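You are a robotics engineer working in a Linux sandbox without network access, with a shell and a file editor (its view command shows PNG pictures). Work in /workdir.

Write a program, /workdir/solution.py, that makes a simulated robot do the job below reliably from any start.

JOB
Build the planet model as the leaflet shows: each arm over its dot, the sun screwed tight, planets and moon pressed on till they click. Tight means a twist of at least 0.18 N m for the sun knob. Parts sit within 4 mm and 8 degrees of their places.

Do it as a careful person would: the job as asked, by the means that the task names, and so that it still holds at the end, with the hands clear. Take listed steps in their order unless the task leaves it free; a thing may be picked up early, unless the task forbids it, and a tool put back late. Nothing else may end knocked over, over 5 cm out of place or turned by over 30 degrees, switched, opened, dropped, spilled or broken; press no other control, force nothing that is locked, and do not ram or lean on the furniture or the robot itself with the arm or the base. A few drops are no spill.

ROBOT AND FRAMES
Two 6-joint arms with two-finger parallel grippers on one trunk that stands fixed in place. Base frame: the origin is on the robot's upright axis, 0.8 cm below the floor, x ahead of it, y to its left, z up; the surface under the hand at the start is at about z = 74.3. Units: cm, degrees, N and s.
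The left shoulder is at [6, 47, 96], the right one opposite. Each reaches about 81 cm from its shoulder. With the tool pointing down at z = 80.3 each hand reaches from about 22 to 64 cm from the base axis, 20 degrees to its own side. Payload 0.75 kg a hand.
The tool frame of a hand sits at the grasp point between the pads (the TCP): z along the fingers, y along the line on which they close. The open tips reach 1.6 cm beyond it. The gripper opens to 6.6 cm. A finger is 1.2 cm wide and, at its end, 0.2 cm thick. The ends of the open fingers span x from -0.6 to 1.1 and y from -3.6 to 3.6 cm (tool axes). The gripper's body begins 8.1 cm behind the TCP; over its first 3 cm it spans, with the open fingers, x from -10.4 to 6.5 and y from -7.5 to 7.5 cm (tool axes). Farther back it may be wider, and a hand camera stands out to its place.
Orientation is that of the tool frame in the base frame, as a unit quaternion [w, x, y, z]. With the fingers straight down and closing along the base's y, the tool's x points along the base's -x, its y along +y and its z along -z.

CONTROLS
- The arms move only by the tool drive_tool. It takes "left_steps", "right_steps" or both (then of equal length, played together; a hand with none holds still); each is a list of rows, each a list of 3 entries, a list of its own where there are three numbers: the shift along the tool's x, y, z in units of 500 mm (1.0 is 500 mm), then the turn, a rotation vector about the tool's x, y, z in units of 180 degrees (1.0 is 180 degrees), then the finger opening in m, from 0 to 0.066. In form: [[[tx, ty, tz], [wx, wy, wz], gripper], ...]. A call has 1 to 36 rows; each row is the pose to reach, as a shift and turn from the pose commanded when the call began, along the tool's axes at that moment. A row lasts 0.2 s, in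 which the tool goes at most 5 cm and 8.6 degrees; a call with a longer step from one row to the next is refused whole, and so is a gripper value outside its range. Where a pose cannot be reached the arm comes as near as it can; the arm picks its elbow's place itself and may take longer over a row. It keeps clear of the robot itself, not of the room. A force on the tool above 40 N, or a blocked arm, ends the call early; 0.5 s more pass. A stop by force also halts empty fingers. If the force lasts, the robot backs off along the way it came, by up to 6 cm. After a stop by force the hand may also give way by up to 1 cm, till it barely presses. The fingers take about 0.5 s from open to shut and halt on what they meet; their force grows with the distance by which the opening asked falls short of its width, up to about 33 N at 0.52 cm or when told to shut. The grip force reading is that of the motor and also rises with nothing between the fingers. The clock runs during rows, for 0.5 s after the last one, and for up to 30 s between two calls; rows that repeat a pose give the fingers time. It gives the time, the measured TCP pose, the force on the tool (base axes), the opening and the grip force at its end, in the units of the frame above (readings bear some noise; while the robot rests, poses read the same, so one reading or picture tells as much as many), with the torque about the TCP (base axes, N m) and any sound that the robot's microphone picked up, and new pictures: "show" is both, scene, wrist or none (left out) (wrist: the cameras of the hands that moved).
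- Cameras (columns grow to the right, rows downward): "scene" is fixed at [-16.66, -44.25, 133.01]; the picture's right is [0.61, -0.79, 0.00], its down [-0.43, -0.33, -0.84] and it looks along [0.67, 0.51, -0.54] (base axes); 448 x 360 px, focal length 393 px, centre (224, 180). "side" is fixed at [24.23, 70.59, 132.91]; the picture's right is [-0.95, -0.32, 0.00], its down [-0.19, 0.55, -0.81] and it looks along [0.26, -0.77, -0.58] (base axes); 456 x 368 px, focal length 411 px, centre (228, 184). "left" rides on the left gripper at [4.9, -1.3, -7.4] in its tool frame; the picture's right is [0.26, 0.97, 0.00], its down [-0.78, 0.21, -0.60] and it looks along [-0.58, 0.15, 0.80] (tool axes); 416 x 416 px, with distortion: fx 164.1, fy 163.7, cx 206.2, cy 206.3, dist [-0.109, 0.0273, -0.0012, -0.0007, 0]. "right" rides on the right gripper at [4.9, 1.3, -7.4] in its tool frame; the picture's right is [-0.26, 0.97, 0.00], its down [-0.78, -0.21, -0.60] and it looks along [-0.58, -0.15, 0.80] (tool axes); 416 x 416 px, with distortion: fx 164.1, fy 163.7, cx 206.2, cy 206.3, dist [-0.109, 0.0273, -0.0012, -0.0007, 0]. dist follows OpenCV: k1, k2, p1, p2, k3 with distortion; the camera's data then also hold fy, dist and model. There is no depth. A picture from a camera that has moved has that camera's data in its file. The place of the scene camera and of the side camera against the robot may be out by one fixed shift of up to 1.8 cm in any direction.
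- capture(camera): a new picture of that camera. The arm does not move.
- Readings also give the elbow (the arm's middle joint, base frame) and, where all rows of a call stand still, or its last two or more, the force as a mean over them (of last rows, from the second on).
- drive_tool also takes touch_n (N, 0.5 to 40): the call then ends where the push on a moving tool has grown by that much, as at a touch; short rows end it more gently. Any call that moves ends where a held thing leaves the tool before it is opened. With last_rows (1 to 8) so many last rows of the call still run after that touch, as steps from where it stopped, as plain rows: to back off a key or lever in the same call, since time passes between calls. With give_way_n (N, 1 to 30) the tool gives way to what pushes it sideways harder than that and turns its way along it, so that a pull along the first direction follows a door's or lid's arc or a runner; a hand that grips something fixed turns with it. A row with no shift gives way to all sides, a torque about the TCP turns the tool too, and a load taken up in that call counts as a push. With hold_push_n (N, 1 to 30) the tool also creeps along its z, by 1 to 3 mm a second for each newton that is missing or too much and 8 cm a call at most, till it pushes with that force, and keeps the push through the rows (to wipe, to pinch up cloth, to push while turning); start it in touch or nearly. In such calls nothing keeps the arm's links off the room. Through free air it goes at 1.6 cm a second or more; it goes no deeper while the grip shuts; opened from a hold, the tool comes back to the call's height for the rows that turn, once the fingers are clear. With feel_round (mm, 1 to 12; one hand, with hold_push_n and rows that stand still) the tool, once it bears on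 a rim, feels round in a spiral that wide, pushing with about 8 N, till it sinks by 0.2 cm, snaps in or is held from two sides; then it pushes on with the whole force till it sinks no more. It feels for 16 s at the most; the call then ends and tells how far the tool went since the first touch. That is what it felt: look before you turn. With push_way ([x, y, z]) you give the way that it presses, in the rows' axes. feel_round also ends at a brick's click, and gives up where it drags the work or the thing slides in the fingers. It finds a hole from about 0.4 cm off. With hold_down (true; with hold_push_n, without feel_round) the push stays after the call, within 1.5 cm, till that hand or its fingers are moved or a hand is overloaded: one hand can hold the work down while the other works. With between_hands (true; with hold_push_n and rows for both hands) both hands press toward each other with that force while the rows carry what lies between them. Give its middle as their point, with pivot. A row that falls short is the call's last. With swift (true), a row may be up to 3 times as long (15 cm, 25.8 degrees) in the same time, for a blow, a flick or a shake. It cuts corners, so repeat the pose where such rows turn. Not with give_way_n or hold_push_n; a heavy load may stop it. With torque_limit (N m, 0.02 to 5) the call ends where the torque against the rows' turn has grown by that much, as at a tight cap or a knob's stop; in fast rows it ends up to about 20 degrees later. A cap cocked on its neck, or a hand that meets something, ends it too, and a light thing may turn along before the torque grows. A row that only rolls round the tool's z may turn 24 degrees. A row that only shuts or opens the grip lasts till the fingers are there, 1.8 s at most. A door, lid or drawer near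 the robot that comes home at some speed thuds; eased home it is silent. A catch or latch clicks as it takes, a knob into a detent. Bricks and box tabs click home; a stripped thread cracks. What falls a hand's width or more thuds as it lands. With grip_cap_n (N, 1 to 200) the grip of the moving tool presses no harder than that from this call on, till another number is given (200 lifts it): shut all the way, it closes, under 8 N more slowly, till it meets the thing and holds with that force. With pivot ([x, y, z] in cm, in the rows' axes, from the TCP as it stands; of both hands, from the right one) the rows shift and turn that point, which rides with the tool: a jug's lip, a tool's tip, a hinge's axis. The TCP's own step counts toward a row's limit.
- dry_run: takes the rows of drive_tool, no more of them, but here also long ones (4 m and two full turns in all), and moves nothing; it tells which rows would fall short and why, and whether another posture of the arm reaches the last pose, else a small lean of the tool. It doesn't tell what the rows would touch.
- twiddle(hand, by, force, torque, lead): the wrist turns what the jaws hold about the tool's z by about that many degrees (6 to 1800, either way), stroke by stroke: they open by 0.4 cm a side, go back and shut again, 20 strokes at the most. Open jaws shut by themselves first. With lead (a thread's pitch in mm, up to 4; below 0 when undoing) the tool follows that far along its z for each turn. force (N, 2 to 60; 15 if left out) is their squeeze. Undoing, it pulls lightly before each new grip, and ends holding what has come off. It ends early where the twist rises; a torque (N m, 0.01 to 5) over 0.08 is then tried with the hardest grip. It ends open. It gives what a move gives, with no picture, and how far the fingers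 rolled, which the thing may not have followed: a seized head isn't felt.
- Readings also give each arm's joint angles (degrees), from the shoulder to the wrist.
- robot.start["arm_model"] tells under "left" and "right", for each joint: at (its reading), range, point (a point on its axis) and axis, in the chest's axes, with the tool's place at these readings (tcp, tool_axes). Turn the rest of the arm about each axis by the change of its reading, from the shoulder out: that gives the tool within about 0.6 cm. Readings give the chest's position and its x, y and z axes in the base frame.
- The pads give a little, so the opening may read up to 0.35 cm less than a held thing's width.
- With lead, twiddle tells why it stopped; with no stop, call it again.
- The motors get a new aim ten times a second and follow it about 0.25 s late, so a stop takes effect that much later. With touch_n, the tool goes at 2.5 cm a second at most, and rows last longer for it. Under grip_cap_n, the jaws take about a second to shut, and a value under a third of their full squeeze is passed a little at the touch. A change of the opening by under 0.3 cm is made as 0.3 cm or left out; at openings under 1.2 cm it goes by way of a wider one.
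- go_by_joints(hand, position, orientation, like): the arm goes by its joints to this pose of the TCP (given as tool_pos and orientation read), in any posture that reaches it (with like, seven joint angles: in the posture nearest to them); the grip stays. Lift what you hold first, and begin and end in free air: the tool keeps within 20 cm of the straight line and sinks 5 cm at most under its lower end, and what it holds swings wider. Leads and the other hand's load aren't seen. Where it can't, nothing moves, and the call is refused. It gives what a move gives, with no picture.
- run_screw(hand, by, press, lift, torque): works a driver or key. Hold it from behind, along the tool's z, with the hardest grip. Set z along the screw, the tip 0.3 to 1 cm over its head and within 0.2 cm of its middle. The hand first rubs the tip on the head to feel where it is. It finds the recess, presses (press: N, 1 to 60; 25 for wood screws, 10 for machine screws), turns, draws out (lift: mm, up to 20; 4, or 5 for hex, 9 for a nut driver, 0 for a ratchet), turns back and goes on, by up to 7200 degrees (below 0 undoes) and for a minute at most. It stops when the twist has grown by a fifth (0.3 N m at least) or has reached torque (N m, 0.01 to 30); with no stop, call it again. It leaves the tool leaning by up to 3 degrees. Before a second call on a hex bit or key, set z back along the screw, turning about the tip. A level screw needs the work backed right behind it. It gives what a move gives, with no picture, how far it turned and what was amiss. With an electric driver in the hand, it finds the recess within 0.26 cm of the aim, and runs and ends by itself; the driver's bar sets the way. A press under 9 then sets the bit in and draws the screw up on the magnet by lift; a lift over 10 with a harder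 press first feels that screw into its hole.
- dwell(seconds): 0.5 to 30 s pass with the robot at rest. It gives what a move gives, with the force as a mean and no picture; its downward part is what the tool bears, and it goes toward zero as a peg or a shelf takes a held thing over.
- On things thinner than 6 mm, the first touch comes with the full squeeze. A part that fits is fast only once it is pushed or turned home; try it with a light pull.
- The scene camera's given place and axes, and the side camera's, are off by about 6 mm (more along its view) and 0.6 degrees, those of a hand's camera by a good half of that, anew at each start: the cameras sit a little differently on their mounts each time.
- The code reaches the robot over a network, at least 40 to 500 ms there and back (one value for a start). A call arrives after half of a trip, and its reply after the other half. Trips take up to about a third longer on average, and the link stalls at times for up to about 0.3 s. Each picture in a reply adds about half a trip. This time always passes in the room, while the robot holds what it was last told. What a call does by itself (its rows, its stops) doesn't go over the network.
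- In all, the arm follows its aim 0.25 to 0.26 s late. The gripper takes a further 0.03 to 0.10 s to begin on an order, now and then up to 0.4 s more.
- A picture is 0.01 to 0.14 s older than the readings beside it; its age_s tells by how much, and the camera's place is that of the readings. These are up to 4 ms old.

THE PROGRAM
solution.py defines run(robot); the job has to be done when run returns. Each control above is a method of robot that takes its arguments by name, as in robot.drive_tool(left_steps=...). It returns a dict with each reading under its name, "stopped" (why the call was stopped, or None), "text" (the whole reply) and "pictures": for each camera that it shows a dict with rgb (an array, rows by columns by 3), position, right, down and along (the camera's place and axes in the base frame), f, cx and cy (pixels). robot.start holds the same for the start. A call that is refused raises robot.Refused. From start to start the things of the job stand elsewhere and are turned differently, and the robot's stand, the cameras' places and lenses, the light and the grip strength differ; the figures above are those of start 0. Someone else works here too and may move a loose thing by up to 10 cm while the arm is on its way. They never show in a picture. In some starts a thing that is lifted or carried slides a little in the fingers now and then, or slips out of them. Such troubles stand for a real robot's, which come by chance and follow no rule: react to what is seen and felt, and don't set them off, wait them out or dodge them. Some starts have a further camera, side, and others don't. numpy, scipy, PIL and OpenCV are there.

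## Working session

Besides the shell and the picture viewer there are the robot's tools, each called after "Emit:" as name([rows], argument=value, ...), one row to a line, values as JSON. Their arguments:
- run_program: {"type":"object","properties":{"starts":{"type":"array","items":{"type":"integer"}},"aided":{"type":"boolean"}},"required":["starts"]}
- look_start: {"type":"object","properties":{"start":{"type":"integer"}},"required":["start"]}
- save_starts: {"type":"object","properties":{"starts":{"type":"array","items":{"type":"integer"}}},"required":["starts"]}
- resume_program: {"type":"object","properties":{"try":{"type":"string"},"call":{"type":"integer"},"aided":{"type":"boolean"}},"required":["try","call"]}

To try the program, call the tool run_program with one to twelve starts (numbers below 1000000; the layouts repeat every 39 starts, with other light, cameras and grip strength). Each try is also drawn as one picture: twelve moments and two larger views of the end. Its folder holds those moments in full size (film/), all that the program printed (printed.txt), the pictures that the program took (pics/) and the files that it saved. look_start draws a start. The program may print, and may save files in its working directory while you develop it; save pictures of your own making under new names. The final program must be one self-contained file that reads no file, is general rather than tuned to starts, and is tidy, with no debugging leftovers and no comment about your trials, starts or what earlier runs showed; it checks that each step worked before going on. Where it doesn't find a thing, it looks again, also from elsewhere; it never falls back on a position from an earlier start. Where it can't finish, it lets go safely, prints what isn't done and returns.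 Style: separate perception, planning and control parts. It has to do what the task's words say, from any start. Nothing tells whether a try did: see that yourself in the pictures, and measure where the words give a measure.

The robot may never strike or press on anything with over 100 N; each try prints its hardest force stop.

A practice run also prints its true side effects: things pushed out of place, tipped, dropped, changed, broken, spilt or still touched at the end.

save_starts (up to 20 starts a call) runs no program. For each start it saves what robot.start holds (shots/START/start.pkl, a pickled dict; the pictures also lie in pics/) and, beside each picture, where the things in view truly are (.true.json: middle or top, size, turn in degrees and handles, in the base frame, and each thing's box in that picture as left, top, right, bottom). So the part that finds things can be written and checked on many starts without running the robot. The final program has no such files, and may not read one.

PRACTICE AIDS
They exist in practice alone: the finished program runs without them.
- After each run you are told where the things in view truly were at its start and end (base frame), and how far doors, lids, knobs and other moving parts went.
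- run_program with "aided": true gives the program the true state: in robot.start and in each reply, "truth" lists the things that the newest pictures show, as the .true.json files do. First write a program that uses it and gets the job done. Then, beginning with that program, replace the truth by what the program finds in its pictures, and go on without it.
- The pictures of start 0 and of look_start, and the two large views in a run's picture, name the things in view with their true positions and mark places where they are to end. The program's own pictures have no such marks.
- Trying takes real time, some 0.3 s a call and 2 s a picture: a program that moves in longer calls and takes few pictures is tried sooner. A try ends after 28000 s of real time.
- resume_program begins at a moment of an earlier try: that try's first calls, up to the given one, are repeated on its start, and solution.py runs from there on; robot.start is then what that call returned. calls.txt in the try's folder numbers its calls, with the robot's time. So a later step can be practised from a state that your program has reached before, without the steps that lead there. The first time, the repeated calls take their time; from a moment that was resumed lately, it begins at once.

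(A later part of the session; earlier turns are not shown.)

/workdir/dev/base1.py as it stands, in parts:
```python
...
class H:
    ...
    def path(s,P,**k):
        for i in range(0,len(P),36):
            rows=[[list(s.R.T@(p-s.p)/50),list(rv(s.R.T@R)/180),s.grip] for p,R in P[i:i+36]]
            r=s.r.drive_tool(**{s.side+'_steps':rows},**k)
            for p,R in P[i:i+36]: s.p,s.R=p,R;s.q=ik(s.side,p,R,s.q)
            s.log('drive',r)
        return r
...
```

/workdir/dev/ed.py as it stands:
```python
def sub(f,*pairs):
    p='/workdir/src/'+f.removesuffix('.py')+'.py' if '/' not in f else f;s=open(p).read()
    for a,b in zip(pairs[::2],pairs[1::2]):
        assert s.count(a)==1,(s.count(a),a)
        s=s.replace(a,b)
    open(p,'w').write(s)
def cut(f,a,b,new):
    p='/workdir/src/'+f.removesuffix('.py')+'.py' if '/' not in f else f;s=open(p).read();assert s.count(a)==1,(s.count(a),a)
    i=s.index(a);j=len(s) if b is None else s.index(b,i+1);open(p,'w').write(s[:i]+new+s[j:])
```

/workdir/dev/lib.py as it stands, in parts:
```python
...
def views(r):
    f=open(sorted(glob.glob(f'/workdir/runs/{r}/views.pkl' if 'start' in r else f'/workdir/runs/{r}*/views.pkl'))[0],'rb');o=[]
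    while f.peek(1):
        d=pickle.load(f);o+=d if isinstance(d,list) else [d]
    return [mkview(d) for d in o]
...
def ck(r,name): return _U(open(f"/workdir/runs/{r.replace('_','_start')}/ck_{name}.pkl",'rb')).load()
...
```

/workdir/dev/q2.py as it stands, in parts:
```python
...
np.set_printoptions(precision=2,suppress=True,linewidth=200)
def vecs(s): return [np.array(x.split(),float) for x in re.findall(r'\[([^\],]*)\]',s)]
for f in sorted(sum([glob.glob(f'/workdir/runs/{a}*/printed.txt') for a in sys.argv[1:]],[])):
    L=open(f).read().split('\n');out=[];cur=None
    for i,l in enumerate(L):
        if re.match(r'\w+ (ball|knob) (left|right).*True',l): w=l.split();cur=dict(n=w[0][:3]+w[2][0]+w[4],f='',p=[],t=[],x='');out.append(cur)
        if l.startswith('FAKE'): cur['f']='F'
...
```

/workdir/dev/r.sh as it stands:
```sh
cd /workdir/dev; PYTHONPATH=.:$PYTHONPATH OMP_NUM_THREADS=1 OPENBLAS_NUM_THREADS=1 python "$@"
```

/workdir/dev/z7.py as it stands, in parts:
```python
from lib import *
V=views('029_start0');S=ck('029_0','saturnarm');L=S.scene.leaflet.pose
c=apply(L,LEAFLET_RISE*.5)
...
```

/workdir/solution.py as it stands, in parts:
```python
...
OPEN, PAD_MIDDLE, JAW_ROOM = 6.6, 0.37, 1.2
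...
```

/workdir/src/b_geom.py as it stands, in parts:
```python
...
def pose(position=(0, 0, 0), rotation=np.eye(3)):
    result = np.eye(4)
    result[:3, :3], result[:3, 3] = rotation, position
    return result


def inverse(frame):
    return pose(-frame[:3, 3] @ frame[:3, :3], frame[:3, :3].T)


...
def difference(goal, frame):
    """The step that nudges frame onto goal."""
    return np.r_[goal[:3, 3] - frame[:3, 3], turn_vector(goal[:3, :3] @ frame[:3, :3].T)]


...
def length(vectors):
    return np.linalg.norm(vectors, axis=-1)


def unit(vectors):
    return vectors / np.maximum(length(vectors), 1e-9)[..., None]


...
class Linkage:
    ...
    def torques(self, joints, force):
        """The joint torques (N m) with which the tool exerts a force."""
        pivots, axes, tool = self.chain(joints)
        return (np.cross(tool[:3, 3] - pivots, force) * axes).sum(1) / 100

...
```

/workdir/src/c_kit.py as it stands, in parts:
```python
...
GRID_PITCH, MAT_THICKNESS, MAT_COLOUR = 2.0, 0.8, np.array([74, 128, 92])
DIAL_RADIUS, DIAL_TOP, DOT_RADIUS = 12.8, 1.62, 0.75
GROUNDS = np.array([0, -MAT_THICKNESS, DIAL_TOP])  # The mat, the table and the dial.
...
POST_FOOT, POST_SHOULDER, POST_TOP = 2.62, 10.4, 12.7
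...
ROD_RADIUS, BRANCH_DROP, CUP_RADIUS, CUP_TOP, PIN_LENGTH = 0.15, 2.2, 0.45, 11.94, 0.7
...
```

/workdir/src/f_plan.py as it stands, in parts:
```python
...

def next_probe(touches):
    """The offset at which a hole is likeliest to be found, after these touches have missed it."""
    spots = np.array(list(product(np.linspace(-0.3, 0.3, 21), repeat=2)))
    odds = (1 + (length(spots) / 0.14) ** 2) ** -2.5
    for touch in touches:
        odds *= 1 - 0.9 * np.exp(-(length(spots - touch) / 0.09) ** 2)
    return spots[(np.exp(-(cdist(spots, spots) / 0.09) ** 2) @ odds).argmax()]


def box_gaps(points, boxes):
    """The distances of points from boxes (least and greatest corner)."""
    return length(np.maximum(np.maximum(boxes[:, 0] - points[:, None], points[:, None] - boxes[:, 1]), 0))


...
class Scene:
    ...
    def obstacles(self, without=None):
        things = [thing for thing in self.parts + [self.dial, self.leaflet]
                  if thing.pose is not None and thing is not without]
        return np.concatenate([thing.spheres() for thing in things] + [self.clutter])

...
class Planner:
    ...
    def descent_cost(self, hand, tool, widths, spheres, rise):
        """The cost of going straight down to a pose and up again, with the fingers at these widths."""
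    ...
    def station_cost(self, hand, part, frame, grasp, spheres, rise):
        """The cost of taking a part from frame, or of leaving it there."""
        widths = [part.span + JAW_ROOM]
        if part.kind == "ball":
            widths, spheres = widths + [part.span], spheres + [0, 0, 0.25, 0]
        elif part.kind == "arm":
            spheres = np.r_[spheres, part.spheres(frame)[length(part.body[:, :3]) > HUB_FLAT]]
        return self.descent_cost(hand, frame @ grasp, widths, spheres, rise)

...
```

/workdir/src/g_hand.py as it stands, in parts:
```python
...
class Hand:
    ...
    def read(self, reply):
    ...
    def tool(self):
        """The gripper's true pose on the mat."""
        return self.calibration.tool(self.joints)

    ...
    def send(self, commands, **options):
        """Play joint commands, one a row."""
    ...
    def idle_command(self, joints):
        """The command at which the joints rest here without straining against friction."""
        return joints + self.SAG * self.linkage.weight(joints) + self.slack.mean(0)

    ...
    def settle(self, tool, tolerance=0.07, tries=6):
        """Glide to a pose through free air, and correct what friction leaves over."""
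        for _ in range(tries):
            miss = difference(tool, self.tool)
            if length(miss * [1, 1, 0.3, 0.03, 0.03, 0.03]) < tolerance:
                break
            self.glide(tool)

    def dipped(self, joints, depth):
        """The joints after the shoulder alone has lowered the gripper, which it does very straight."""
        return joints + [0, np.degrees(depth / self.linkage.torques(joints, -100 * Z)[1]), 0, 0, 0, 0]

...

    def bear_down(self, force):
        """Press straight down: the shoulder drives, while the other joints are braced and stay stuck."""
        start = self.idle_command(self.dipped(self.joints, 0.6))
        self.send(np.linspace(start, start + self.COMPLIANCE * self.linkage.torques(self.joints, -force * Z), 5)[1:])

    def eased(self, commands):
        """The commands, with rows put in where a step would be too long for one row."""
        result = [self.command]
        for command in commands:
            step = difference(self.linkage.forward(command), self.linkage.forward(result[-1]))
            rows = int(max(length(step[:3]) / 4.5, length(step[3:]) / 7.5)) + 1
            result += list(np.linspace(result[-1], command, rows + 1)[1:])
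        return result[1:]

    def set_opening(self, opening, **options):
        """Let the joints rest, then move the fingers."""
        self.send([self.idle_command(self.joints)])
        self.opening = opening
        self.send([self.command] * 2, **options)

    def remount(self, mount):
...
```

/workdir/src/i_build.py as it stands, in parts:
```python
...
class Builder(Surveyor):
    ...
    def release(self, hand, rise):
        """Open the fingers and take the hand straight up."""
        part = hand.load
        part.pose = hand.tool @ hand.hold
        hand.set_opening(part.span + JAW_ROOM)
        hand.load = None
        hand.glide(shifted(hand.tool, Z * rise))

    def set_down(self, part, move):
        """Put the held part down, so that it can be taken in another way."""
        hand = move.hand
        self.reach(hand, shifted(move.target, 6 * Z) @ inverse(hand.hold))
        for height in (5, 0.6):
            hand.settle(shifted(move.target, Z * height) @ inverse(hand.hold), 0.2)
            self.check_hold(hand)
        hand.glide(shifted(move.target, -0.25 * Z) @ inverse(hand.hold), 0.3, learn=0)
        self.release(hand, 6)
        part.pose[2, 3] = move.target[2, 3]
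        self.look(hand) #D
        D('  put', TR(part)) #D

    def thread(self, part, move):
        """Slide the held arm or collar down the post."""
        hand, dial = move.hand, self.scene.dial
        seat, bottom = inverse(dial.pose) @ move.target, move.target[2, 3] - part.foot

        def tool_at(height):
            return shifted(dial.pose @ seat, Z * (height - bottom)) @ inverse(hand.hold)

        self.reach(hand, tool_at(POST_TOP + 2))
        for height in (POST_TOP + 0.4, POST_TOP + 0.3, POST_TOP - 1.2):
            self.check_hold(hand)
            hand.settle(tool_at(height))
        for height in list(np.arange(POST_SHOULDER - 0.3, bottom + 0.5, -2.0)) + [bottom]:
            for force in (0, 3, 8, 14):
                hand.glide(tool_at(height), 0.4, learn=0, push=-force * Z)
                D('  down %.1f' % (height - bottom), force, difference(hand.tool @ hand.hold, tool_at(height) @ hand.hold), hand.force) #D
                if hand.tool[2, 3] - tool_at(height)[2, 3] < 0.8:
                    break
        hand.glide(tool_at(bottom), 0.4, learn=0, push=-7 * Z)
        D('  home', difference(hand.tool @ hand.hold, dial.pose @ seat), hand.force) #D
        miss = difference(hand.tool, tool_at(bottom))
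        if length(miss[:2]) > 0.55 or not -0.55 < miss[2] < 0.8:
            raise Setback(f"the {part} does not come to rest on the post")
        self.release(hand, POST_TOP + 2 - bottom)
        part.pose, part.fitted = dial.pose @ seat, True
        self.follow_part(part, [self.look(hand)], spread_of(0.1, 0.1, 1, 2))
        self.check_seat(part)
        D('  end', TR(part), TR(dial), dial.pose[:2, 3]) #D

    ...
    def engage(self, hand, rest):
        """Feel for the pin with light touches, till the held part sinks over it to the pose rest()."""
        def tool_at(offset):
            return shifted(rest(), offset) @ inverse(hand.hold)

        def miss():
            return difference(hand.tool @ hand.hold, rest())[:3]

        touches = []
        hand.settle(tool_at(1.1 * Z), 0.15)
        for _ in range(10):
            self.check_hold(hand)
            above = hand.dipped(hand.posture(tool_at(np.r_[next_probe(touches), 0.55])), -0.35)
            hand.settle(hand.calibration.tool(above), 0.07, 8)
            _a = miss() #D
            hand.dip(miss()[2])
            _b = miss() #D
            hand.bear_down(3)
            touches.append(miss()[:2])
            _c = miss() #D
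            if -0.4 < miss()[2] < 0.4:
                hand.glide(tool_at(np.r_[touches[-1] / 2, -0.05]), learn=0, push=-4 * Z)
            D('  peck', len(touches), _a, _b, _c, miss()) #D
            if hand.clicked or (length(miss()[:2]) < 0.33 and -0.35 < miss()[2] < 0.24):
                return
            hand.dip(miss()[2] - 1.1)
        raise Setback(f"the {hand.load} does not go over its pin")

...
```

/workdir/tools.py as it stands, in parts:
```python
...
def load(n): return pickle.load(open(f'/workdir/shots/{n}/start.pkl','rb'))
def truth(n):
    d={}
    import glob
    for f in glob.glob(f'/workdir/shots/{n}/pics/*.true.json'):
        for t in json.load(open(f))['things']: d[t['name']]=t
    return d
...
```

```bash
cd /workdir && grep -n "def track_load" -A32 src/e_find.py && cat > /tmp/a.py <<'E'
from lib import *
import re
def vecs(s): return [np.array(x.split(),float) for x in re.findall(r'\[([^\],]*)\]',s)]
R=[]
for f in sorted(glob.glob('/workdir/runs/039*/views.pkl')):
    V=pickle.load(open(f,'rb'));L=open(f.replace('views.pkl','printed.txt')).read().split('\n');cur=None
    for l in L:
        if re.match(r'\w+ (ball|knob) (left|right).*True',l): w=l.split();cur=dict(n=w[0],s=w[2],lean=float(w[4]),p=[],r=f.split('/')[3][9:]);R.append(cur)
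        if l.startswith('FAKE'): cur['n']+='F'
        if l.startswith('  hold'): i=int(l.split()[1])
        if l.startswith('  peck'):
            v=V[i];tool=v['pose']@inverse(v['mount']);s=unit((tool@v['hold'])[:3,3]-v['pose'][:3,3]);cur['p'].append((vecs(l),s,tool[:3,:3],v['hold'][:3,3]))
for c in sorted(R,key=lambda c:c['lean']):
    if not c['p'] or c['n']=='sun': continue
    vs,s,T,h=c['p'][-1];a=unit(np.cross(T[:,1],Z))
    print(c['r'],'%-9s'%c['n'],c['s'][0],c['lean'],len(c['p']),'sight',np.r_[s@a,s@T[:,1],s[2]],'end',np.r_[vs[2]@a,vs[2]@T[:,1],vs[2][2]],'%.2f'%vs[3][2],'hold',c['p'][0][3],h,[float(p[0][2][2]) for p in c['p'][:-1]])
E
sh dev/r.sh /tmp/a.py
```

```text
142:def track_load(part, frame, view):
143-    """The pose of a held part that was at frame, but may have shifted a little in the fingers."""
144-    spread = spread_of(0.05, 0.15 if part.kind == "knob" else 0.04, 1.0 if part.kind == "arm" else 0.3, 1.5)
145-    return fit_edges(part, frame, [view], spread, (2.5, 2, 2, 1.5, 1.2, 1.2))
146-
147-
148-def find_pin(hub, offset, views):
149-    """The pose of the pin at this offset from a hub, whose play lets it swing; or None."""
150-    pin = make_pin()
151-    guesses = [spun(hub, np.degrees(aside / offset[0])) @ pose(offset + X * outward)
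152-               for outward, aside in product((-0.08, 0, 0.08), np.arange(-0.7, 0.71, 0.07))]
153-    guess = max(guesses, key=lambda frame: merit(pin, frame, views))
154-    frame = fit_edges(pin, guess, views, spread_of(0.1, 0.005, 0.01, 0.01), (1.5, 1.2, 1.2, 1.2))
155-    D('  pin', difference(frame, hub @ pose(offset)), 'merit %.2f' % merit(pin, frame, views), [view.index for view in views]) #D
156-    return frame if merit(pin, frame, views) > 0.3 else None
157-
158-
159-def axis_evidence(ball, centre, axes, view):
160-    """For each of these directions of a ball's z, how well the view bears out its brass
161-    socket and its ring. Edges near the ball's own outline tell nothing."""
162-    eye, axes = view.position - centre, axes[:, None]
163-
164-    def evidence(points, directions, exposed=True, brass=True):
165-        sights = unit(eye - points)
166-        tangents = np.cross(points, sights)
167-        beyond = length(tangents) - ball.radius
168-        on_outline = (np.abs(beyond) < 0.17) & (np.abs((unit(tangents) * directions).sum(-1)) > 0.6)
169-        seen, normals, steepness = profiles(view, centre + points, directions, np.array([-0.4, 0.4]))
170-        beside = view.sample(view.project(centre + points[seen]) + [1.3 * normals, -1.3 * normals], view.tones)
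171-        warmth = np.clip((beside[..., 1] - beside[..., 2]).max(0) / 0.7, 0, 1) if brass else 1
172-        support = np.zeros(seen.shape)
173-        support[seen] = np.tanh(steepness.max(1) ** 2 / 0.04) * warmth - 0.4
174-        telling = exposed & ~on_outline & ((beyond > 0) | ((points * sights).sum(-1) > 0))
52 venus     l -35.0 1 sight [ 0.89  0.12 -0.44] end [0.11 0.03 0.19] -0.06 hold [ 0.3  -0.    0.83] [ 0.3  -0.    0.83] []
59 venus     l -35.0 2 sight [ 0.9   0.11 -0.43] end [ 0.06 -0.    0.04] -0.01 hold [ 0.47 -0.01  0.95] [ 0.47 -0.01  0.95] [0.49]
65 venus     l -35.0 10 sight [ 0.91  0.12 -0.4 ] end [0.12 0.07 0.43] 0.43 hold [0.12 0.01 0.81] [0.09 0.04 0.8 ] [0.46, 0.46, 0.44, 0.36, 0.34, 0.4, 0.38, 0.4, 0.35]
71 venusF    l -35.0 4 sight [ 0.86  0.13 -0.49] end [ 0.14 -0.03  0.07] -0.05 hold [0.33 0.02 0.89] [0.34 0.03 0.89] [0.5, 0.5, 0.49]
76 venus     l -35.0 10 sight [ 0.91  0.08 -0.4 ] end [-0.05 -0.12  0.49] 0.49 hold [0.21 0.01 0.87] [ 0.15 -0.02  0.86] [0.4, 0.65, 0.48, 0.45, 0.47, 0.45, 0.5, 0.44, 0.44]
76 venusF    l -35.0 3 sight [ 0.87  0.09 -0.48] end [-0.2   0.07 -0.02] -0.09 hold [0.2  0.02 0.83] [0.22 0.02 0.84] [0.39, 0.61]
46 venusF    l 22.0 2 sight [ 0.19  0.13 -0.97] end [0.04 0.03 0.03] -0.04 hold [0.44 0.05 0.88] [0.42 0.09 0.87] [0.47]
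59 earth     r 22.0 1 sight [ 0.13 -0.15 -0.98] end [-0.06 -0.02  0.02] -0.01 hold [0.4  0.01 0.9 ] [0.4  0.01 0.9 ] []
46 marsF     l 30.0 2 sight [-0.04  0.13 -0.98] end [-0.04 -0.1   0.08] -0.04 hold [0.45 0.06 0.86] [0.44 0.09 0.86] [0.52]
46 moon      r 30.0 1 sight [-0.08 -0.17 -0.98] end [ 0.06 -0.04  0.13] -0.05 hold [ 0.34 -0.01  1.09] [ 0.34 -0.01  1.09] []
46 earthF    r 30.0 1 sight [-0.14 -0.17 -0.97] end [0.11 0.03 0.26] -0.02 hold [ 0.26 -0.01  0.82] [ 0.26 -0.01  0.82] []
46 saturn    l 30.0 1 sight [-0.    0.12 -0.99] end [-0.03 -0.02  0.14] -0.04 hold [0.28 0.08 0.91] [0.28 0.08 0.91] []
46 jupiterF  r 30.0 10 sight [-0.01 -0.18 -0.99] end [-0.1  -0.04  0.49] 0.49 hold [ 0.47 -0.03  0.88] [ 0.44 -0.07  0.84] [0.49, 0.67, 0.52, 0.58, 0.53, 0.5, 0.66, 0.47, 0.48]
46 jupiter   r 30.0 1 sight [-0.08 -0.17 -0.98] end [0.08 0.05 0.06] 0.01 hold [ 0.4  -0.02  0.92] [ 0.4  -0.02  0.92] []
52 earth     r 30.0 1 sight [-0.05 -0.18 -0.98] end [-0.01  0.02  0.05] 0.03 hold [ 0.33 -0.03  0.96] [ 0.33 -0.03  0.96] []
52 saturnF   l 30.0 1 sight [-0.01  0.13 -0.98] end [-0.05 -0.02  0.27] 0.06 hold [0.41 0.03 0.94] [0.41 0.03 0.94] []
52 jupiter   r 30.0 1 sight [-0.04 -0.18 -0.98] end [ 0.06 -0.08  0.15] 0.09 hold [ 0.35 -0.04  0.8 ] [ 0.35 -0.04  0.8 ] []
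59 mercuryF  r 30.0 1 sight [ 0.05 -0.15 -0.99] end [ 0.01 -0.07  0.04] -0.13 hold [ 0.43 -0.02  0.91] [ 0.43 -0.02  0.91] []
59 moon      r 30.0 1 sight [-0.02 -0.15 -0.99] end [-0.01 -0.04  0.31] -0.11 hold [ 0.25 -0.01  1.03] [ 0.25 -0.01  1.03] []
59 saturnF   l 30.0 8 sight [-0.03  0.1  -1.  ] end [0.01 0.09 0.3 ] 0.13 hold [ 0.39 -0.01  0.86] [ 0.42 -0.07  0.77] [0.61, 0.77, 0.65, 0.65, 0.41, 0.74, 0.32]
59 jupiter   r 30.0 3 sight [-0.01 -0.15 -0.99] end [-0.1  -0.08 -0.14] -0.24 hold [ 0.24 -0.04  0.88] [ 0.09 -0.05  0.78] [0.38, 0.3]
65 mercuryF  l 30.0 1 sight [-0.    0.11 -0.98] end [ 0.   -0.1   0.03] -0.16 hold [ 0.22 -0.01  0.84] [ 0.22 -0.01  0.84] []
65 moon      r 30.0 1 sight [-0.03 -0.16 -0.99] end [ 0.05  0.03 -0.01] -0.03 hold [ 0.34 -0.02  0.99] [ 0.34 -0.02  0.99] []
65 earth     r 30.0 1 sight [-0.03 -0.16 -0.99] end [ 0.01 -0.09  0.1 ] 0.06 hold [ 0.4  -0.02  0.93] [ 0.4  -0.02  0.93] []
65 saturn    l 30.0 1 sight [-0.01  0.12 -0.99] end [-0.07  0.02  0.11] 0.04 hold [0.38 0.03 0.94] [0.38 0.03 0.94] []
65 jupiterF  r 30.0 8 sight [ 0.03 -0.17 -0.97] end [-0.12  0.11  0.15] -0.02 hold [ 0.23 -0.04  0.94] [ 0.21 -0.05  0.91] [0.46, 0.48, 0.75, 0.58, 0.5, 0.5, 0.49]
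67 moon      r 30.0 1 sight [-0.01 -0.2  -0.98] end [ 0.01 -0.01  0.19] -0.01 hold [ 0.24 -0.01  1.04] [ 0.24 -0.01  1.04] []
67 earth     r 30.0 2 sight [-0.04 -0.2  -0.98] end [ 0.01 -0.07  0.1 ] 0.07 hold [ 0.41 -0.    0.88] [ 0.42 -0.04  0.88] [0.5]
71 moonF     r 30.0 1 sight [ 0.07 -0.15 -0.98] end [-0.03  0.03  0.06] -0.07 hold [0.33 0.01 0.96] [0.33 0.01 0.96] []
71 earth     r 30.0 1 sight [-0.01 -0.15 -0.99] end [0.04 0.01 0.21] -0.04 hold [0.53 0.02 0.87] [0.53 0.02 0.87] []
71 saturn    l 30.0 1 sight [-0.05  0.13 -0.99] end [-0.05  0.1   0.2 ] 0.14 hold [0.39 0.05 0.84] [0.39 0.05 0.84] []
72 venusF    r 30.0 3 sight [ 0.06 -0.12 -0.99] end [-0.07  0.01  0.15] -0.03 hold [ 0.33 -0.01  0.91] [ 0.33 -0.01  0.9 ] [0.48, 0.72]
72 mercuryF  l 30.0 1 sight [-0.1   0.1  -0.99] end [ 0.04  0.03 -0.04] -0.16 hold [ 0.4  -0.01  0.93] [ 0.4  -0.01  0.93] []
72 moon      r 30.0 1 sight [-0.01 -0.12 -0.99] end [ 0.   -0.02 -0.  ] -0.03 hold [ 0.33 -0.    1.01] [ 0.33 -0.    1.01] []
72 earthF    r 30.0 3 sight [ 0.03 -0.12 -1.  ] end [-0.07 -0.08  0.02] -0.15 hold [ 0.42 -0.01  0.91] [ 0.42 -0.02  0.91] [0.45, 0.49]
72 saturnF   l 30.0 5 sight [-0.1   0.11 -0.98] end [ 0.   -0.08  0.24] 0.11 hold [0.41 0.   0.89] [0.44 0.03 0.86] [0.57, 0.61, 0.63, 0.69]
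72 jupiter   r 30.0 1 sight [-0.01 -0.13 -0.99] end [ 0.07 -0.04  0.24] 0.20 hold [ 0.35 -0.03  0.91] [ 0.35 -0.03  0.91] []
73 mercuryF  r 30.0 2 sight [-0.12 -0.1  -0.99] end [0.06 0.03 0.11] 0.02 hold [ 0.31 -0.03  1.  ] [ 0.39 -0.05  1.05] [0.57]
73 moonF     r 30.0 1 sight [-0.05 -0.09 -1.  ] end [ 0.02 -0.02  0.29] -0.01 hold [ 0.38 -0.03  0.97] [ 0.38 -0.03  0.97] []
73 earthF    r 30.0 1 sight [-0.1  -0.1  -0.99] end [ 0.06 -0.05  0.11] -0.02 hold [ 0.31 -0.04  0.88] [ 0.31 -0.04  0.88] []
73 saturn    l 30.0 1 sight [-0.03  0.1  -0.99] end [-0.02  0.02  0.05] -0.07 hold [0.39 0.   0.89] [0.39 0.   0.89] []
73 jupiter   r 30.0 7 sight [-0.03 -0.1  -1.  ] end [-0.02  0.06  0.06] -0.02 hold [ 0.46 -0.04  0.85] [ 0.45 -0.05  0.83] [0.49, 0.48, 0.57, 0.49, 0.46, 0.51]
76 marsF     l 30.0 1 sight [-0.04  0.09 -1.  ] end [ 0.03  0.05 -0.03] -0.13 hold [0.39 0.01 0.9 ] [0.39 0.01 0.9 ] []
76 moon      r 30.0 1 sight [-0.04 -0.14 -0.99] end [ 0.08 -0.05 -0.07] -0.16 hold [ 0.32 -0.01  0.98] [ 0.32 -0.01  0.98] []
76 earthF    r 30.0 1 sight [-0.09 -0.14 -0.97] end [ 0.08 -0.    0.04] -0.02 hold [0.41 0.   0.92] [0.41 0.   0.92] []
76 saturn    l 30.0 1 sight [-0.01  0.09 -1.  ] end [-0.01  0.01  0.12] 0.04 hold [0.5  0.   0.83] [0.5  0.   0.83] []
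52 mercury   r 35.0 1 sight [-0.14 -0.18 -0.97] end [-0.01 -0.02  0.01] -0.01 hold [ 0.35 -0.02  0.99] [ 0.35 -0.02  0.99] []
52 marsF     l 35.0 10 sight [-0.15  0.13 -0.99] end [ 0.04 -0.04  0.43] 0.43 hold [0.49 0.01 0.92] [0.49 0.03 0.92] [0.46, 0.47, 0.53, 0.53, 0.6, 0.49, 0.48, 0.48, 0.43]
52 mars      l 35.0 1 sight [-0.11  0.12 -0.99] end [0.08 0.01 0.13] -0.03 hold [0.35 0.01 0.94] [0.35 0.01 0.94] []
59 mars      l 35.0 1 sight [-0.1   0.11 -0.99] end [0.03 0.05 0.06] -0.08 hold [ 0.42 -0.    0.99] [ 0.42 -0.    0.99] []
65 mars      l 35.0 1 sight [-0.1   0.11 -0.99] end [-0.02  0.01  0.11] 0.03 hold [0.35 0.01 0.97] [0.35 0.01 0.97] []
67 saturnF   l 35.0 2 sight [-0.19  0.18 -0.95] end [ 0.03 -0.05  0.24] 0.08 hold [0.51 0.04 0.83] [0.53 0.07 0.82] [0.63]
67 jupiter   r 35.0 1 sight [-0.1  -0.2  -0.97] end [ 0.01 -0.11  0.2 ] 0.10 hold [ 0.45 -0.01  0.91] [ 0.45 -0.01  0.91] []
71 marsF     l 35.0 2 sight [-0.25  0.13 -0.96] end [-0.01 -0.07  0.19] 0.16 hold [0.44 0.03 0.95] [0.44 0.04 0.95] [0.53]
71 jupiterF  r 35.0 10 sight [-0.11 -0.15 -0.97] end [-0.23 -0.03  0.54] 0.54 hold [0.36 0.01 0.96] [ 0.35 -0.    0.95] [0.48, 0.61, 0.57, 0.54, 0.54, 0.66, 0.6, 0.62, 0.56]
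71 jupiter   r 35.0 3 sight [-0.1  -0.15 -0.98] end [ 0.08 -0.13  0.06] -0.05 hold [0.54 0.01 0.9 ] [0.54 0.01 0.9 ] [0.49, 0.49]
73 venus     r 35.0 2 sight [-0.12 -0.1  -0.99] end [-0.04 -0.01  0.01] -0.03 hold [ 0.36 -0.05  0.92] [ 0.36 -0.05  0.92] [0.46]
73 marsF     l 35.0 4 sight [-0.12  0.1  -0.98] end [ 0.04 -0.05  0.03] -0.21 hold [ 0.46 -0.    0.87] [0.47 0.01 0.87] [0.5, 0.54, 0.5]
76 jupiter   r 35.0 1 sight [-0.13 -0.15 -0.98] end [0.01 0.03 0.09] -0.04 hold [ 0.35 -0.04  0.96] [ 0.35 -0.04  0.96] []
46 mercuryF  r 40.0 1 sight [-0.32 -0.17 -0.92] end [0.02 0.06 0.18] 0.10 hold [0.43 0.01 0.87] [0.43 0.01 0.87] []
65 venusF    r 40.0 3 sight [-0.16 -0.17 -0.98] end [-0.07 -0.15  0.03] -0.06 hold [ 0.44 -0.03  0.9 ] [ 0.45 -0.04  0.9 ] [0.48, 0.41]
67 venusF    r 40.0 7 sight [-0.13 -0.2  -0.98] end [-0.14 -0.12 -0.05] -0.24 hold [ 0.49 -0.01  0.93] [ 0.52 -0.05  0.93] [0.54, 0.44, 0.43, 0.53, 0.47, 0.45]
67 marsF     l 40.0 1 sight [-0.24  0.17 -0.97] end [0.   0.1  0.08] 0.04 hold [0.41 0.02 0.86] [0.41 0.02 0.86] []
71 mercury   l 40.0 1 sight [-0.23  0.13 -0.96] end [-0.   -0.04  0.01] -0.02 hold [0.38 0.03 0.88] [0.38 0.03 0.88] []
72 marsF     l 40.0 4 sight [-0.25  0.1  -0.97] end [-0.01  0.1   0.09] -0.07 hold [ 0.33 -0.01  0.91] [ 0.33 -0.01  0.91] [0.48, 0.49, 0.51]
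76 mercuryF  r 40.0 10 sight [-0.21 -0.14 -0.98] end [-0.03  0.12  0.73] 0.73 hold [ 0.35 -0.01  0.89] [0.18 0.01 0.78] [0.49, 0.66, 0.72, 0.85, 0.82, 0.76, 0.35, 0.75, 0.72]
76 mercury   r 40.0 1 sight [-0.22 -0.14 -0.96] end [ 0.02 -0.01  0.19] 0.03 hold [0.48 0.   0.91] [0.48 0.   0.91] []
```

```bash
cd /workdir && python - <<'E'
import sys; sys.path.insert(0,'dev')
from ed import *
cut('g_hand','    def bear_down(self','    def eased(self','''    def pressing(self, joints, force):
        """The command that presses straight down from these joints: the shoulder drives,
        while the other joints are braced and stay stuck."""
        return self.idle_command(self.dipped(joints, 0.6)) + self.COMPLIANCE * self.linkage.torques(joints, -force * Z)

    def bear_down(self, force):
        self.send([self.pressing(self.joints, share * force) for share in (0.25, 0.5, 0.75, 1)])

    def let_up(self):
        """End a push, and tell whether the gripper has stayed down."""
        joints, level = self.joints, self.tool[2, 3]
        for force in (0, 0.7, 1.4, 2.1):
            self.send([self.pressing(joints, force)] * 2)
            D('  let up', force, difference(self.tool, self.calibration.tool(joints))[:3]) #D
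            if self.tool[2, 3] < level + 0.18:
                return True
        return False

''')
sub('g_hand','''    def set_opening(self, opening, **options):
        """Let the joints rest, then move the fingers."""
        self.send([self.idle_command(self.joints)])
        self.opening = opening
        self.send([self.command] * 2, **options)
''','''    def move_fingers(self, opening):
        self.opening = opening
        self.send([self.command] * 2)

    def set_opening(self, opening):
        """Let the joints rest, then move the fingers."""
        self.send([self.idle_command(self.joints)])
        self.move_fingers(opening)
''')
sub('i_build','''        hand.set_opening(part.span + JAW_ROOM)
        hand.load = None
''','''        hand.move_fingers(part.span + JAW_ROOM)
        D('  opened', difference(hand.tool @ hand.hold, part.pose)[:3]) #D
        hand.load = None
''',
'''0.3, learn=0)
        self.release(hand, 6)''','''0.3, learn=0)
        hand.let_up()
        self.release(hand, 6)''',
'''        self.release(hand, POST_TOP + 2 - bottom)''','''        hand.let_up()
        self.release(hand, POST_TOP + 2 - bottom)''',
'''        touches = []
        hand.settle(tool_at(1.1 * Z), 0.15)
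''','''        hand.settle(tool_at(1.1 * Z), 0.15)
        touches, sight = [], unit(difference(hand.tool @ hand.hold, hand.tool @ hand.mount)[:3])
''','next_probe(touches)','next_probe(touches, sight)',
'if -0.4 < miss()[2] < 0.4:','if -0.4 < miss()[2] < 0.35:',
'''            if hand.clicked or (length(miss()[:2]) < 0.33 and -0.35 < miss()[2] < 0.24):
                return
''','''            sunk = hand.clicked or (length(miss()[:2]) < 0.33 and -0.35 < miss()[2] < 0.24)
            if sunk and (hand.let_up() or hand.clicked):
                return
''')
cut('f_plan','def next_probe','def box_gaps','''def next_probe(touches, sight):
    """The offset at which a hole is likeliest to be found, after these touches have missed it.
    Its place is least certain along the camera's line of sight."""
    spots = np.array(list(product(np.linspace(-0.3, 0.3, 21), repeat=2)))
    odds = (1 + (length(spots - 0.6 * np.outer(spots @ sight[:2], sight[:2])) / 0.16) ** 2) ** -2.5
    for touch in touches:
        odds *= 1 - 0.93 * np.exp(-(length(spots - touch) / 0.1) ** 2)
    return spots[(np.exp(-(cdist(spots, spots) / 0.08) ** 2) @ odds).argmax()]


''')
sub('f_plan','''        widths = [part.span + JAW_ROOM]
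        if part.kind == "ball":
            widths, spheres = widths + [part.span], spheres + [0, 0, 0.25, 0]
''','''        widths, blindness = [part.span + JAW_ROOM], 0
        if part.kind == "ball":
            widths, spheres = widths + [part.span], spheres + [0, 0, 0.25, 0]
            blindness = 20 * max(-grasp[2, 0], 0) * (frame[2, 3] > CUP_TOP)  # A low camera misjudges the pin.
''','''        return self.descent_cost(hand, frame @ grasp, widths, spheres, rise)''','''        return self.descent_cost(hand, frame @ grasp, widths, spheres, rise) + blindness''')
E
grep -n "def weeded" -B32 -A22 src/e_find.py; grep -n "def find_mat" -A22 src/e_find.py
cat > /tmp/a.py <<'E'
from lib import *
for s in (np.array([0,0,-1.]),np.array([.9,0,-.43])):
    t=[]
    for k in range(10): t.append(next_probe(t,s))
    print(np.array(t).T)
E
sh dev/r.sh /tmp/a.py
```

```text
290-    """The dial's turn, at which its dots lie on the right rings; last if too few of them show."""
291-    yaws, scores = np.arange(0, 360, 0.25), []
292-    rim = np.multiply.outer([DOT_RADIUS - 0.15, DOT_RADIUS + 0.15], spoke(np.arange(0, 360, 30.0)))
293-    for view, ((angle, _), radius) in product(views, zip(ARMS.values(), RING_RADII)):
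294-        pixels = view.project(np.r_[centre, DIAL_TOP] + radius * spoke(yaws + angle) + rim[:, :, None])
295-        inner, outer = view.sample(pixels, view.tones)[..., 0]
296-        contrast = np.tanh(np.maximum(inner - outer, 0) / 0.8) * view.shows(pixels).all(0)
297-        scores.append(np.sort(contrast, 0)[:7].mean(0) / len(views))
298-    score = ndimage.gaussian_filter1d(np.sum(scores, 0), 3, mode="wrap")
299-    if last is not None:
300-        score = score - np.where(np.abs(wrap(yaws - last)) < 5, 0.8, 1.2)
301-    return yaws[score.argmax()] if score.max() >= 0 else last
302-
303-
304-def find_mat(mosaic):
305-    """The mat's least and greatest corner."""
306-    green = length(mosaic.layer(0.0)[..., 1:] - tone(MAT_COLOUR)[1:]) < 0.35
307-    rows, columns = (np.flatnonzero(green.sum(axis) * mosaic.STEP > 8)[[0, -1]] for axis in (1, 0))
308-    return mosaic.points[rows, columns] - [Z * MAT_THICKNESS, Z * 0]
309-
310-
311-def find_clutter(scene, mosaic):
312-    """Spheres over the pegs and rests on the mat, apart from the things known."""
313-    layer, known = mosaic.layer(0.4) - tone(MAT_COLOUR), scene.obstacles()
314-    inside = ((mosaic.points > scene.mat[0] + 1) & (mosaic.points < scene.mat[1] - 1))[..., :2].all(-1)
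315-    inside &= length(mosaic.points - scene.dial.pose[:3, 3]) > DIAL_RADIUS
316-    points = mosaic.points[(layer[..., 1] > 0.4) & (layer[..., 0] > 0.1) & (layer[..., 0] < 3) & inside]
317-    low = known[known[:, 2] < 3]
318-    apart = (cdist(points[:, :2], low[:, :2]) - low[:, 3]).min(1) > 0.2
319-    return np.c_[points[apart] + 0.25 * Z, np.full(apart.sum(), 0.25)]
320-
321-
322:def weeded(clutter, view):
323-    """The clutter without the spheres through which a view shows the bare mat."""
324-    bare = cv2.erode(mat_mask(view.rgb).astype(np.uint8) & view.clear, np.ones((3, 3)))
325-    near = length(clutter[:, :3] - view.position) < 20
326-    return clutter[~(near & (view.sample(view.project(clutter[:, :3]), bare) > 0))]
304:def find_mat(mosaic):
305-    """The mat's least and greatest corner."""
306-    green = length(mosaic.layer(0.0)[..., 1:] - tone(MAT_COLOUR)[1:]) < 0.35
307-    rows, columns = (np.flatnonzero(green.sum(axis) * mosaic.STEP > 8)[[0, -1]] for axis in (1, 0))
308-    return mosaic.points[rows, columns] - [Z * MAT_THICKNESS, Z * 0]
309-
310-
311-def find_clutter(scene, mosaic):
312-    """Spheres over the pegs and rests on the mat, apart from the things known."""
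313-    layer, known = mosaic.layer(0.4) - tone(MAT_COLOUR), scene.obstacles()
314-    inside = ((mosaic.points > scene.mat[0] + 1) & (mosaic.points < scene.mat[1] - 1))[..., :2].all(-1)
315-    inside &= length(mosaic.points - scene.dial.pose[:3, 3]) > DIAL_RADIUS
316-    points = mosaic.points[(layer[..., 1] > 0.4) & (layer[..., 0] > 0.1) & (layer[..., 0] < 3) & inside]
317-    low = known[known[:, 2] < 3]
318-    apart = (cdist(points[:, :2], low[:, :2]) - low[:, 3]).min(1) > 0.2
319-    return np.c_[points[apart] + 0.25 * Z, np.full(apart.sum(), 0.25)]
320-
321-
322-def weeded(clutter, view):
323-    """The clutter without the spheres through which a view shows the bare mat."""
324-    bare = cv2.erode(mat_mask(view.rgb).astype(np.uint8) & view.clear, np.ones((3, 3)))
325-    near = length(clutter[:, :3] - view.position) < 20
326-    return clutter[~(near & (view.sample(view.project(clutter[:, :3]), bare) > 0))]
[[ 0.   -0.06  0.09  0.    0.   -0.15  0.15  0.12 -0.12 -0.12]
 [ 0.    0.    0.    0.12 -0.12  0.   -0.09  0.12 -0.15  0.15]]
[[ 0.   -0.12  0.15  0.03  0.03 -0.21  0.24 -0.12 -0.12  0.15]
 [ 0.    0.    0.   -0.09  0.09  0.    0.   -0.12  0.12 -0.12]]
```

```bash
cd /workdir && cat > /tmp/a.py <<'E'
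from lib import *
P=np.array([(12.2,20),(12.2,-20),(5.3,20),(5.3,-20),(12.2,28),(12.2,-27.4),(5.3,-27.4),(-12.5,-12.2)])
for f in sorted(glob.glob('/workdir/runs/03[5-9]*/ck_saturnarm.pkl')):
    r=f.split('/')[3].replace('start','')
    try: S=ck(r,'saturnarm');S2=ck(r,'venusball')
    except Exception as e: continue
    sc=S.scene;p=P+sc.mat.mean(0)[:2]
    B=np.array([b.pose[:2,3] for b in sc.parts if b.round and b.pose is not None])
    print(r,cdist(p,B).min(1).round(1),cdist(p,sc.clutter[:,:2]).min(1,initial=9).round(1),cdist(p,S2.scene.clutter[:,:2]).min(1,initial=9).round(1),len(sc.clutter),len(S2.scene.clutter))
E
sh dev/r.sh /tmp/a.py
```

```text
036_13 [ 5.2  2.5  3.8  2.   0.1  5.1  7.6 10. ] [3.6 0.1 4.1 0.  2.3 7.2 6.7 0. ] [5.3 0.1 5.  0.  2.3 7.2 6.7 0. ] 331 194
036_17 [11.9 12.   7.3 13.5  4.3  4.6  7.7  9.7] [9.  9.  5.9 6.8 9.  4.4 6.8 0. ] [9.  9.  6.3 6.8 9.  4.4 6.8 0. ] 134 127
036_19 [ 4.5  3.9  9.9  4.1  7.   6.   3.8 13.2] [9.  2.4 6.4 6.8 4.2 7.8 3.9 0.1] [9.  2.4 6.4 6.8 4.2 7.8 3.9 0.1] 259 259
036_21 [6.4 3.5 4.4 5.7 3.1 7.8 5.2 4.4] [9.  6.2 3.  4.3 2.1 9.  3.9 0.1] [9.  6.2 3.  4.9 2.1 9.  3.9 0.1] 199 151
036_22 [7.9 3.9 6.9 6.9 0.1 4.4 7.6 7.9] [6.5 3.3 6.4 6.7 2.3 9.  6.6 0.1] [9.  3.3 6.4 6.7 2.3 9.  6.6 0.1] 282 157
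036_23 [13.7  2.2  9.   1.6 11.1  6.4  8.3  5.9] [9.  4.6 6.4 1.9 9.  9.  6.7 0. ] [9.  4.6 6.4 1.9 9.  9.  6.7 0. ] 124 109
036_24 [2.8 3.2 4.1 4.8 1.9 3.3 6.3 6.2] [9.  2.7 6.5 6.9 2.7 1.9 6.7 0.1] [9.  2.7 6.5 6.9 2.7 1.9 6.7 0.1] 173 173
036_25 [ 6.3  3.9  2.2  3.4  6.8  7.2  2.8 20. ] [4.1 1.7 1.2 5.1 5.1 6.1 2.6 0.1] [4.4 3.1 2.7 5.3 6.4 9.  6.7 0.1] 227 115
036_27 [ 5.4  3.   2.2  4.  10.8  7.6  4.5 18.6] [2.1 1.9 2.9 5.  8.2 6.9 6.7 0. ] [3.2 9.  4.4 6.7 9.  9.  6.7 0. ] 207 128
036_29 [3.4 3.2 3.5 3.5 5.7 4.2 7.6 0. ] [2.7 1.7 6.4 6.7 3.9 2.9 6.7 9. ] [3.2 1.7 6.4 6.7 3.9 2.9 6.7 9. ] 220 209
036_31 [0.2 6.6 6.8 9.  4.6 1.4 5.  4.1] [9.  7.2 6.3 7.  4.2 1.8 4.8 0.1] [9.  9.  6.3 7.  4.7 9.  6.8 0.1] 258 129
039_46 [ 5.6  8.6  9.6  3.2  2.6  4.3  2.6 13.7] [3.9 8.1 6.4 5.8 1.3 3.3 3.5 0. ] [4.5 8.1 6.4 6.8 1.3 3.3 3.5 0. ] 297 198
039_50 [ 0.8  8.3  7.  12.8  7.2  3.5  8.9  2.7] [1.9 9.  6.4 6.8 5.7 9.  6.8 0. ] [2.5 9.  6.4 6.8 8.6 9.  6.8 0. ] 268 189
039_52 [5.2 2.5 3.8 2.  0.1 5.1 7.6 9.9] [3.7 0.1 3.7 0.  2.3 7.2 6.7 0. ] [8.7 0.1 6.4 0.  2.3 7.2 6.7 0. ] 304 181
039_57 [ 7.1  8.4  8.5 11.1  2.1  4.3  4.   5.5] [4.8 9.  6.4 6.8 0.3 6.2 4.3 0. ] [4.8 9.  6.4 6.8 0.3 6.7 4.8 0. ] 264 252
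039_59 [ 2.9 12.6  4.6 10.2  0.1  6.3  4.2  5.7] [1.2 9.  5.2 6.8 2.3 9.  3.6 0. ] [1.9 9.  5.8 6.8 2.3 9.  3.6 0. ] 262 153
039_65 [4.8 4.3 7.  8.2 1.7 3.1 7.7 3. ] [3.2 3.1 6.3 6.8 1.3 1.8 6.9 0. ] [3.3 3.1 6.3 6.8 3.4 1.8 6.9 0. ] 334 229
039_67 [4.4 9.  3.4 4.6 5.7 2.5 7.3 1.7] [2.8 8.1 3.6 4.2 9.  9.  6.7 0. ] [2.8 9.  3.9 6.8 9.  9.  6.7 0. ] 92 81
039_71 [3.7 4.5 4.8 7.  8.9 4.3 2.5 4.9] [2.8 4.7 6.4 6.8 6.2 2.  4.  0. ] [3.  4.7 6.4 6.8 6.2 2.2 4.  0. ] 261 189
039_72 [ 3.8  3.6  9.1  3.7  0.1  6.4  4.9 14.2] [4.6 3.2 6.4 2.3 2.3 9.  4.6 0. ] [4.6 3.2 6.4 6.8 2.3 9.  6.7 0. ] 264 139
039_73 [4.9 5.1 4.4 9.9 4.4 0.8 5.9 3.4] [2.5 9.  6.  6.8 1.4 9.  4.  0.1] [2.5 9.  6.  6.8 2.1 9.  6.7 0.1] 289 175
039_76 [ 6.3  3.1  8.3  5.2  1.8  9.9 10.6  3.9] [9.  0.1 6.3 6.5 9.  7.3 6.6 0.1] [9.  0.1 6.3 6.6 9.  7.3 6.6 0.1] 268 228
039_77 [1.5 5.4 2.4 5.2 6.5 4.1 3.  0.1] [1.2 7.1 2.6 6.8 4.3 3.1 3.6 9. ] [1.2 7.1 3.4 6.8 4.3 3.1 3.6 9. ] 218 207
```

```bash
cd /workdir && python - <<'E'
import sys; sys.path.insert(0,'dev')
from ed import *
sub('c_kit','DIAL_RADIUS, DIAL_TOP,','MAT_PEGS = np.array([(5.3, -27.4), (5.3, -20), (5.3, 20), (12.2, -27.4), (12.2, -20), (12.2, 20), (12.2, 28)])\nDIAL_RADIUS, DIAL_TOP,')
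sub('f_plan','''        return np.concatenate([thing.spheres() for thing in things] + [self.clutter])''',
'''        pegs = [[*place, 0.25, 0.3] for place in self.mat.mean(0)[:2] + MAT_PEGS]
        return np.concatenate([thing.spheres() for thing in things] + [self.clutter, pegs])''')
E
cat dev/u9.py dev/par.sh; python -c "
from tools import *
T=truth(3);print(list(T));print([v for k,v in T.items() if 'mat' in k or 'leaf' in k])"
```

```text
from lib import *
for n in map(int,sys.argv[1:]):
    sc,H,pl=true_world(n);txt='%2d'%n;t0=time.time()
    c=sc.dial.pose[:3,3];sc.mat=np.array([c+[-19,-33,-.8],c+[14,33,0]])
    for p in sc.parts:
        if p.pose is not None: p.pose[2,3]=p.foot
    for p in sc.parts:
        txt+=' '
        for k in range(4):
            if p.pose is None: break
            try: m,fin=pl.next_move(p)
            except Blocked as e: txt+='[%s%s]'%(str(e)[3],'S'*('in its' in str(e)));break
            txt+='%s%.0f%s'%(m.hand.side[0],np.degrees(np.arcsin(m.grasp[2,0])),'c'*int(p.kind=='arm' and abs(wrap(bearing(m.grasp[:,1])-90,60))<5))
            if fin: break
            txt+='>' if m.target[2,3]-p.foot<1 else '^';p.pose=m.target
        p.pose=sc.seat(p);p.fitted=True
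        if p.kind=='ball':
            try: h,t=pl.touch(p);txt+='/%s%.0f'%(h.side[0],abs(np.degrees(np.arcsin(t[2,0]))))
            except Blocked: txt+='/[T]'
    print(txt,'%.0fs'%(time.time()-t0))
# par.sh script args... : run a dev script over its arguments on both CPUs
s=$1; shift; echo "$@" | tr ' ' '\n' | OMP_NUM_THREADS=1 OPENBLAS_NUM_THREADS=1 xargs -P2 -n1 python3 $s
['star dial', 'saturn arm', 'jupiter arm', 'mars arm', 'earth arm', 'venus arm', 'mercury arm', 'spacer collar', 'saturn ball', 'jupiter ball', 'mars ball', 'earth ball', 'moon ball', 'venus ball', 'mercury ball', 'sun knob']
[]
```

```bash
cd /workdir/dev && time sh par.sh u9.py $(seq 0 38) 2>&1 | sort -n
```

```text
 0 l35 r22 l35 r30c l30 r22 l40 r35 r30/r25 l30/r25 l35/l40 r30/r0 r30/r0 l30/l25 r30/r0 9s
 1 l35 l-25 l22 l22 l22 r22c>l-25 l30 l30 l-25/l40 r35>l35/l25 l35/l40 r35/l25 r35/l25 l30/l25 r35/r40 18s
 2 l30^r35 r22 l35^r30 r22 l40 r40c r30 r30 r40/r25 r30/r25 l40/l48 r30/r0 r22/r25 l35/l25 r30/r25 11s
 3 l35 r30 l-45 r35c l30c>l35 r-25>l35c l35 l35 l30^r40/r40 r35/l25 l40/l40 r30/r25 r30/r25 l30/l25 r40/r25 16s
 4 l22 l-25c l30 r35c l22 r30c>l35c l22 l30 r40/l40 r30>l35/l25 l30/l25 r30/l25 r30/l25 l30/l0 r30/r25 16s
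 5 l35 r22 l30 r35c l-12 r30>l35c l30 r35 l22/l40 r40/l25 l35/l25 r30/r25 r30/r25 l30/l0 r30/r25 12s
 6 l-35 r22 l30>r30 r22c l30 r35c l35 r35 r35/r25 r30/r25 l40/r40 r30/r0 r30/r0 l30/l25 r40/r0 9s
 7 l35 l40 l30 r35c l30 r-27>l-25c l40 r35 l22/l40 r40/l25 l35/l25 r30/l25 r30/l25 l30/l0 r30/r25 14s
 8 l-35 r22 l30^r30 r12 l-35 r22 l40 r30 r35/r25 r30/r25 l35/r40 r30/r0 r30/r0 l30/l25 r30/r0 12s
 9 l35 l30 l30 r35c l22 r30>l-25c l30 l30 l22/l25 r30>l35/l0 l30/l25 r30/l25 r30/l25 l30/l0 r30/r25 16s
10 l35 r35 l22 r30>l30 l12 r40c l30 l30 l30/l25 r35/l25 l30/l0 r35/r40 l35/r40 l30/l0 r30>l35/l40 17s
11 l35 l-35 l30 l35c l22 r30>l-35c l30 l30 l22/l40 r30>l35/l25 l35/l25 r30/r25 r30/l25 l30/l0 r30/r25 19s
12 l35 r22 l30 r30c l30 r-25>l30c l30 r35 l22/l40 r40/l25 l30/l25 r30/r25 r30/l25 l30/l0 r30/r25 9s
13 l22 r22 l22>r30 r30c l22c r-25 l35 r35 l30>r40/r25 r35/l25 l35/l40 r30/r0 r30/r0 l30/l25 r30/r0 16s
14 l22 r22 l35 r30c l30 r-25 l35 r35 r40/r25 l30/l25 l35/l40 r30/r0 r30/r25 l30/l25 r30/r25 9s
15 l35c r35 l33>r-30 r30 l30>l35c r-30>l40c l35 r35 l35/l25 [r]/r40 l35/r25 r30>l40/l40 r35>l-35/l40 l30>r35/r25 r35^l30/l25 70s
16 l22 r22 l40 r30c l30c>l35 r-25>l30c l35 l35 r35/r40 r35/l25 l35/l40 r30/r25 r30/r25 l30/l25 r30/r25 10s
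17 l22 l12 l30 l30 l0 r22>l-12 l30 l30 l22/l25 r30>l30/l0 l30/l25 r30/l0 l30/l0 l30/l0 r35/r25 15s
18 l35 r30 l30 r35c l-12 r22>l-12 l30 l40 l22/l25 r30>l30/l25 l30/l25 r30/l25 r30/l25 l30/l0 r35/r25 16s
19 l-25c l35 l30 l30 l30 r30>l-12 l35 l30 l22/l25 r30>l30/l0 l30/l25 r30/l0 r30/l0 l30/l0 r35/r25 18s
20 l22 r22 l35 r35c l30c>l30 r30c>l30c l35 l35 l40>r40/r40 l30/l25 l35/l40 r30/r25 r30/r25 l30/l25 r30/r25 16s
21 l30>r35c r22 l30>r30 r22 l40c r35>l40c l40 r35 l35>r35/r25 r30/r25 l30>r40/r48 r30/r0 r30/r25 l35/l25 r30/r25 21s
22 l22 r30>l35 l22 r35c l30 r22>l35c l22 l30 l22/l25 r30>l35/l0 l30/l25 r30/l25 r30/l25 l30/l0 r30/r25 18s
23 l22 r22 l40 r22 l30c>l35 r35c l30 r35 r22/r25 r30/r25 l35/r40 r30/r0 r30/r0 l30/l25 r30/r0 11s
24 l35 r22 l30 r-35 l22 r30c l30 r35 r35/r25 r30>l35/l25 l40/r25 r35/l0 r30>l35/l0 l40/l40 r35/l0 21s
25 l22 l35 l30 r40c l30 r40>l35c l35 r40 l22/l40 r30>l35/l25 l35/l25 r30/l25 r40/l25 l30/l0 r35/r25 23s
26 l22 r22 l35 r35c l22 r30>l35c l30 l30 l30>r40/r40 l22/l25 l35/l40 r30/r25 r30/r25 l30/l25 r30/r25 17s
27 l22 l12 l30 r35c l22 r22c>l-45c l30 r35 l35>r40/l40 r30>l35/l25 l35/l40 r30/r25 r30/l25 l30/l25 r35/r25 21s
28 l-45 r30 l30^r30 r35c l35 r40c^l40c l40 r35 l30>r40/r40 l40/r40 l40/l48 r30/r25 r30/r25 l35/l25 r35/r25 20s
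29 l22 r22 l35 r22 l22 r-25 l30 r35 l30>r35/r25 r35/l25 l30/l25 r22/r0 r30/r25 l30/l0 r30/r25 15s
30 l30 r22 l30 l22 l30c>l22 r30c>l30c l30 r35 l22/l25 r40/l0 l30/l25 r30/r25 r30/r25 l30/l0 r30/r25 10s
31 l35 r30 l35 r30 l22 r30c>r35c l35 r35 r30/r25 r30>l35/l25 l40/r25 l30/l0 r35>l30/l25 l40/l48 r30/l25 22s
32 l22 l40 l35 r40c l-25 r30>l40c l35 l35 l35>r40/l40 r30>l30/l25 l35/l40 r30/l25 r30/l25 l30/l25 r35/r25 18s
33 l22 r22 l40 r12 l22>l35 r22 l35 r30 r30/r25 r30/r25 l35/r40 r22/r0 r30/r0 l30/l25 r30/r0 9s
34 l-25 r22 l30 r22 l30 r-25 l35 l30 l30>r35/r25 r35/l25 l35/l40 r30/r0 r35/r25 l30/l25 r30/r25 16s
35 l-35c l-35 l30 r30c l22 r30c>l30c l35 l30 l35>r40/l40 r30>l40/l25 l35/l40 r30/r25 r30/l25 l30/l25 r30/r25 21s
36 l35 r22>l30 l30 l30 l30 r0>l35c l30 l30 l22/l25 r30>l30/l0 l22/l25 r30/l0 r35/l25 l30/l0 r35/r25 15s
37 l35 l40 l35 r30c l22 r30>l35c l30 l30 l35>r40/l40 r40/l25 l30/l25 r30/r25 r30/r25 l30/l0 r30/r25 14s
38 l35 r22 r30 r12 l40 r35c l40 r35 l30>r35/r25 r30/r25 l40/r40 r30/r0 r30/r0 l35/l25 r30/r0 14s
real	5m42.226s
user	11m9.301s
sys	0m2.019s
```

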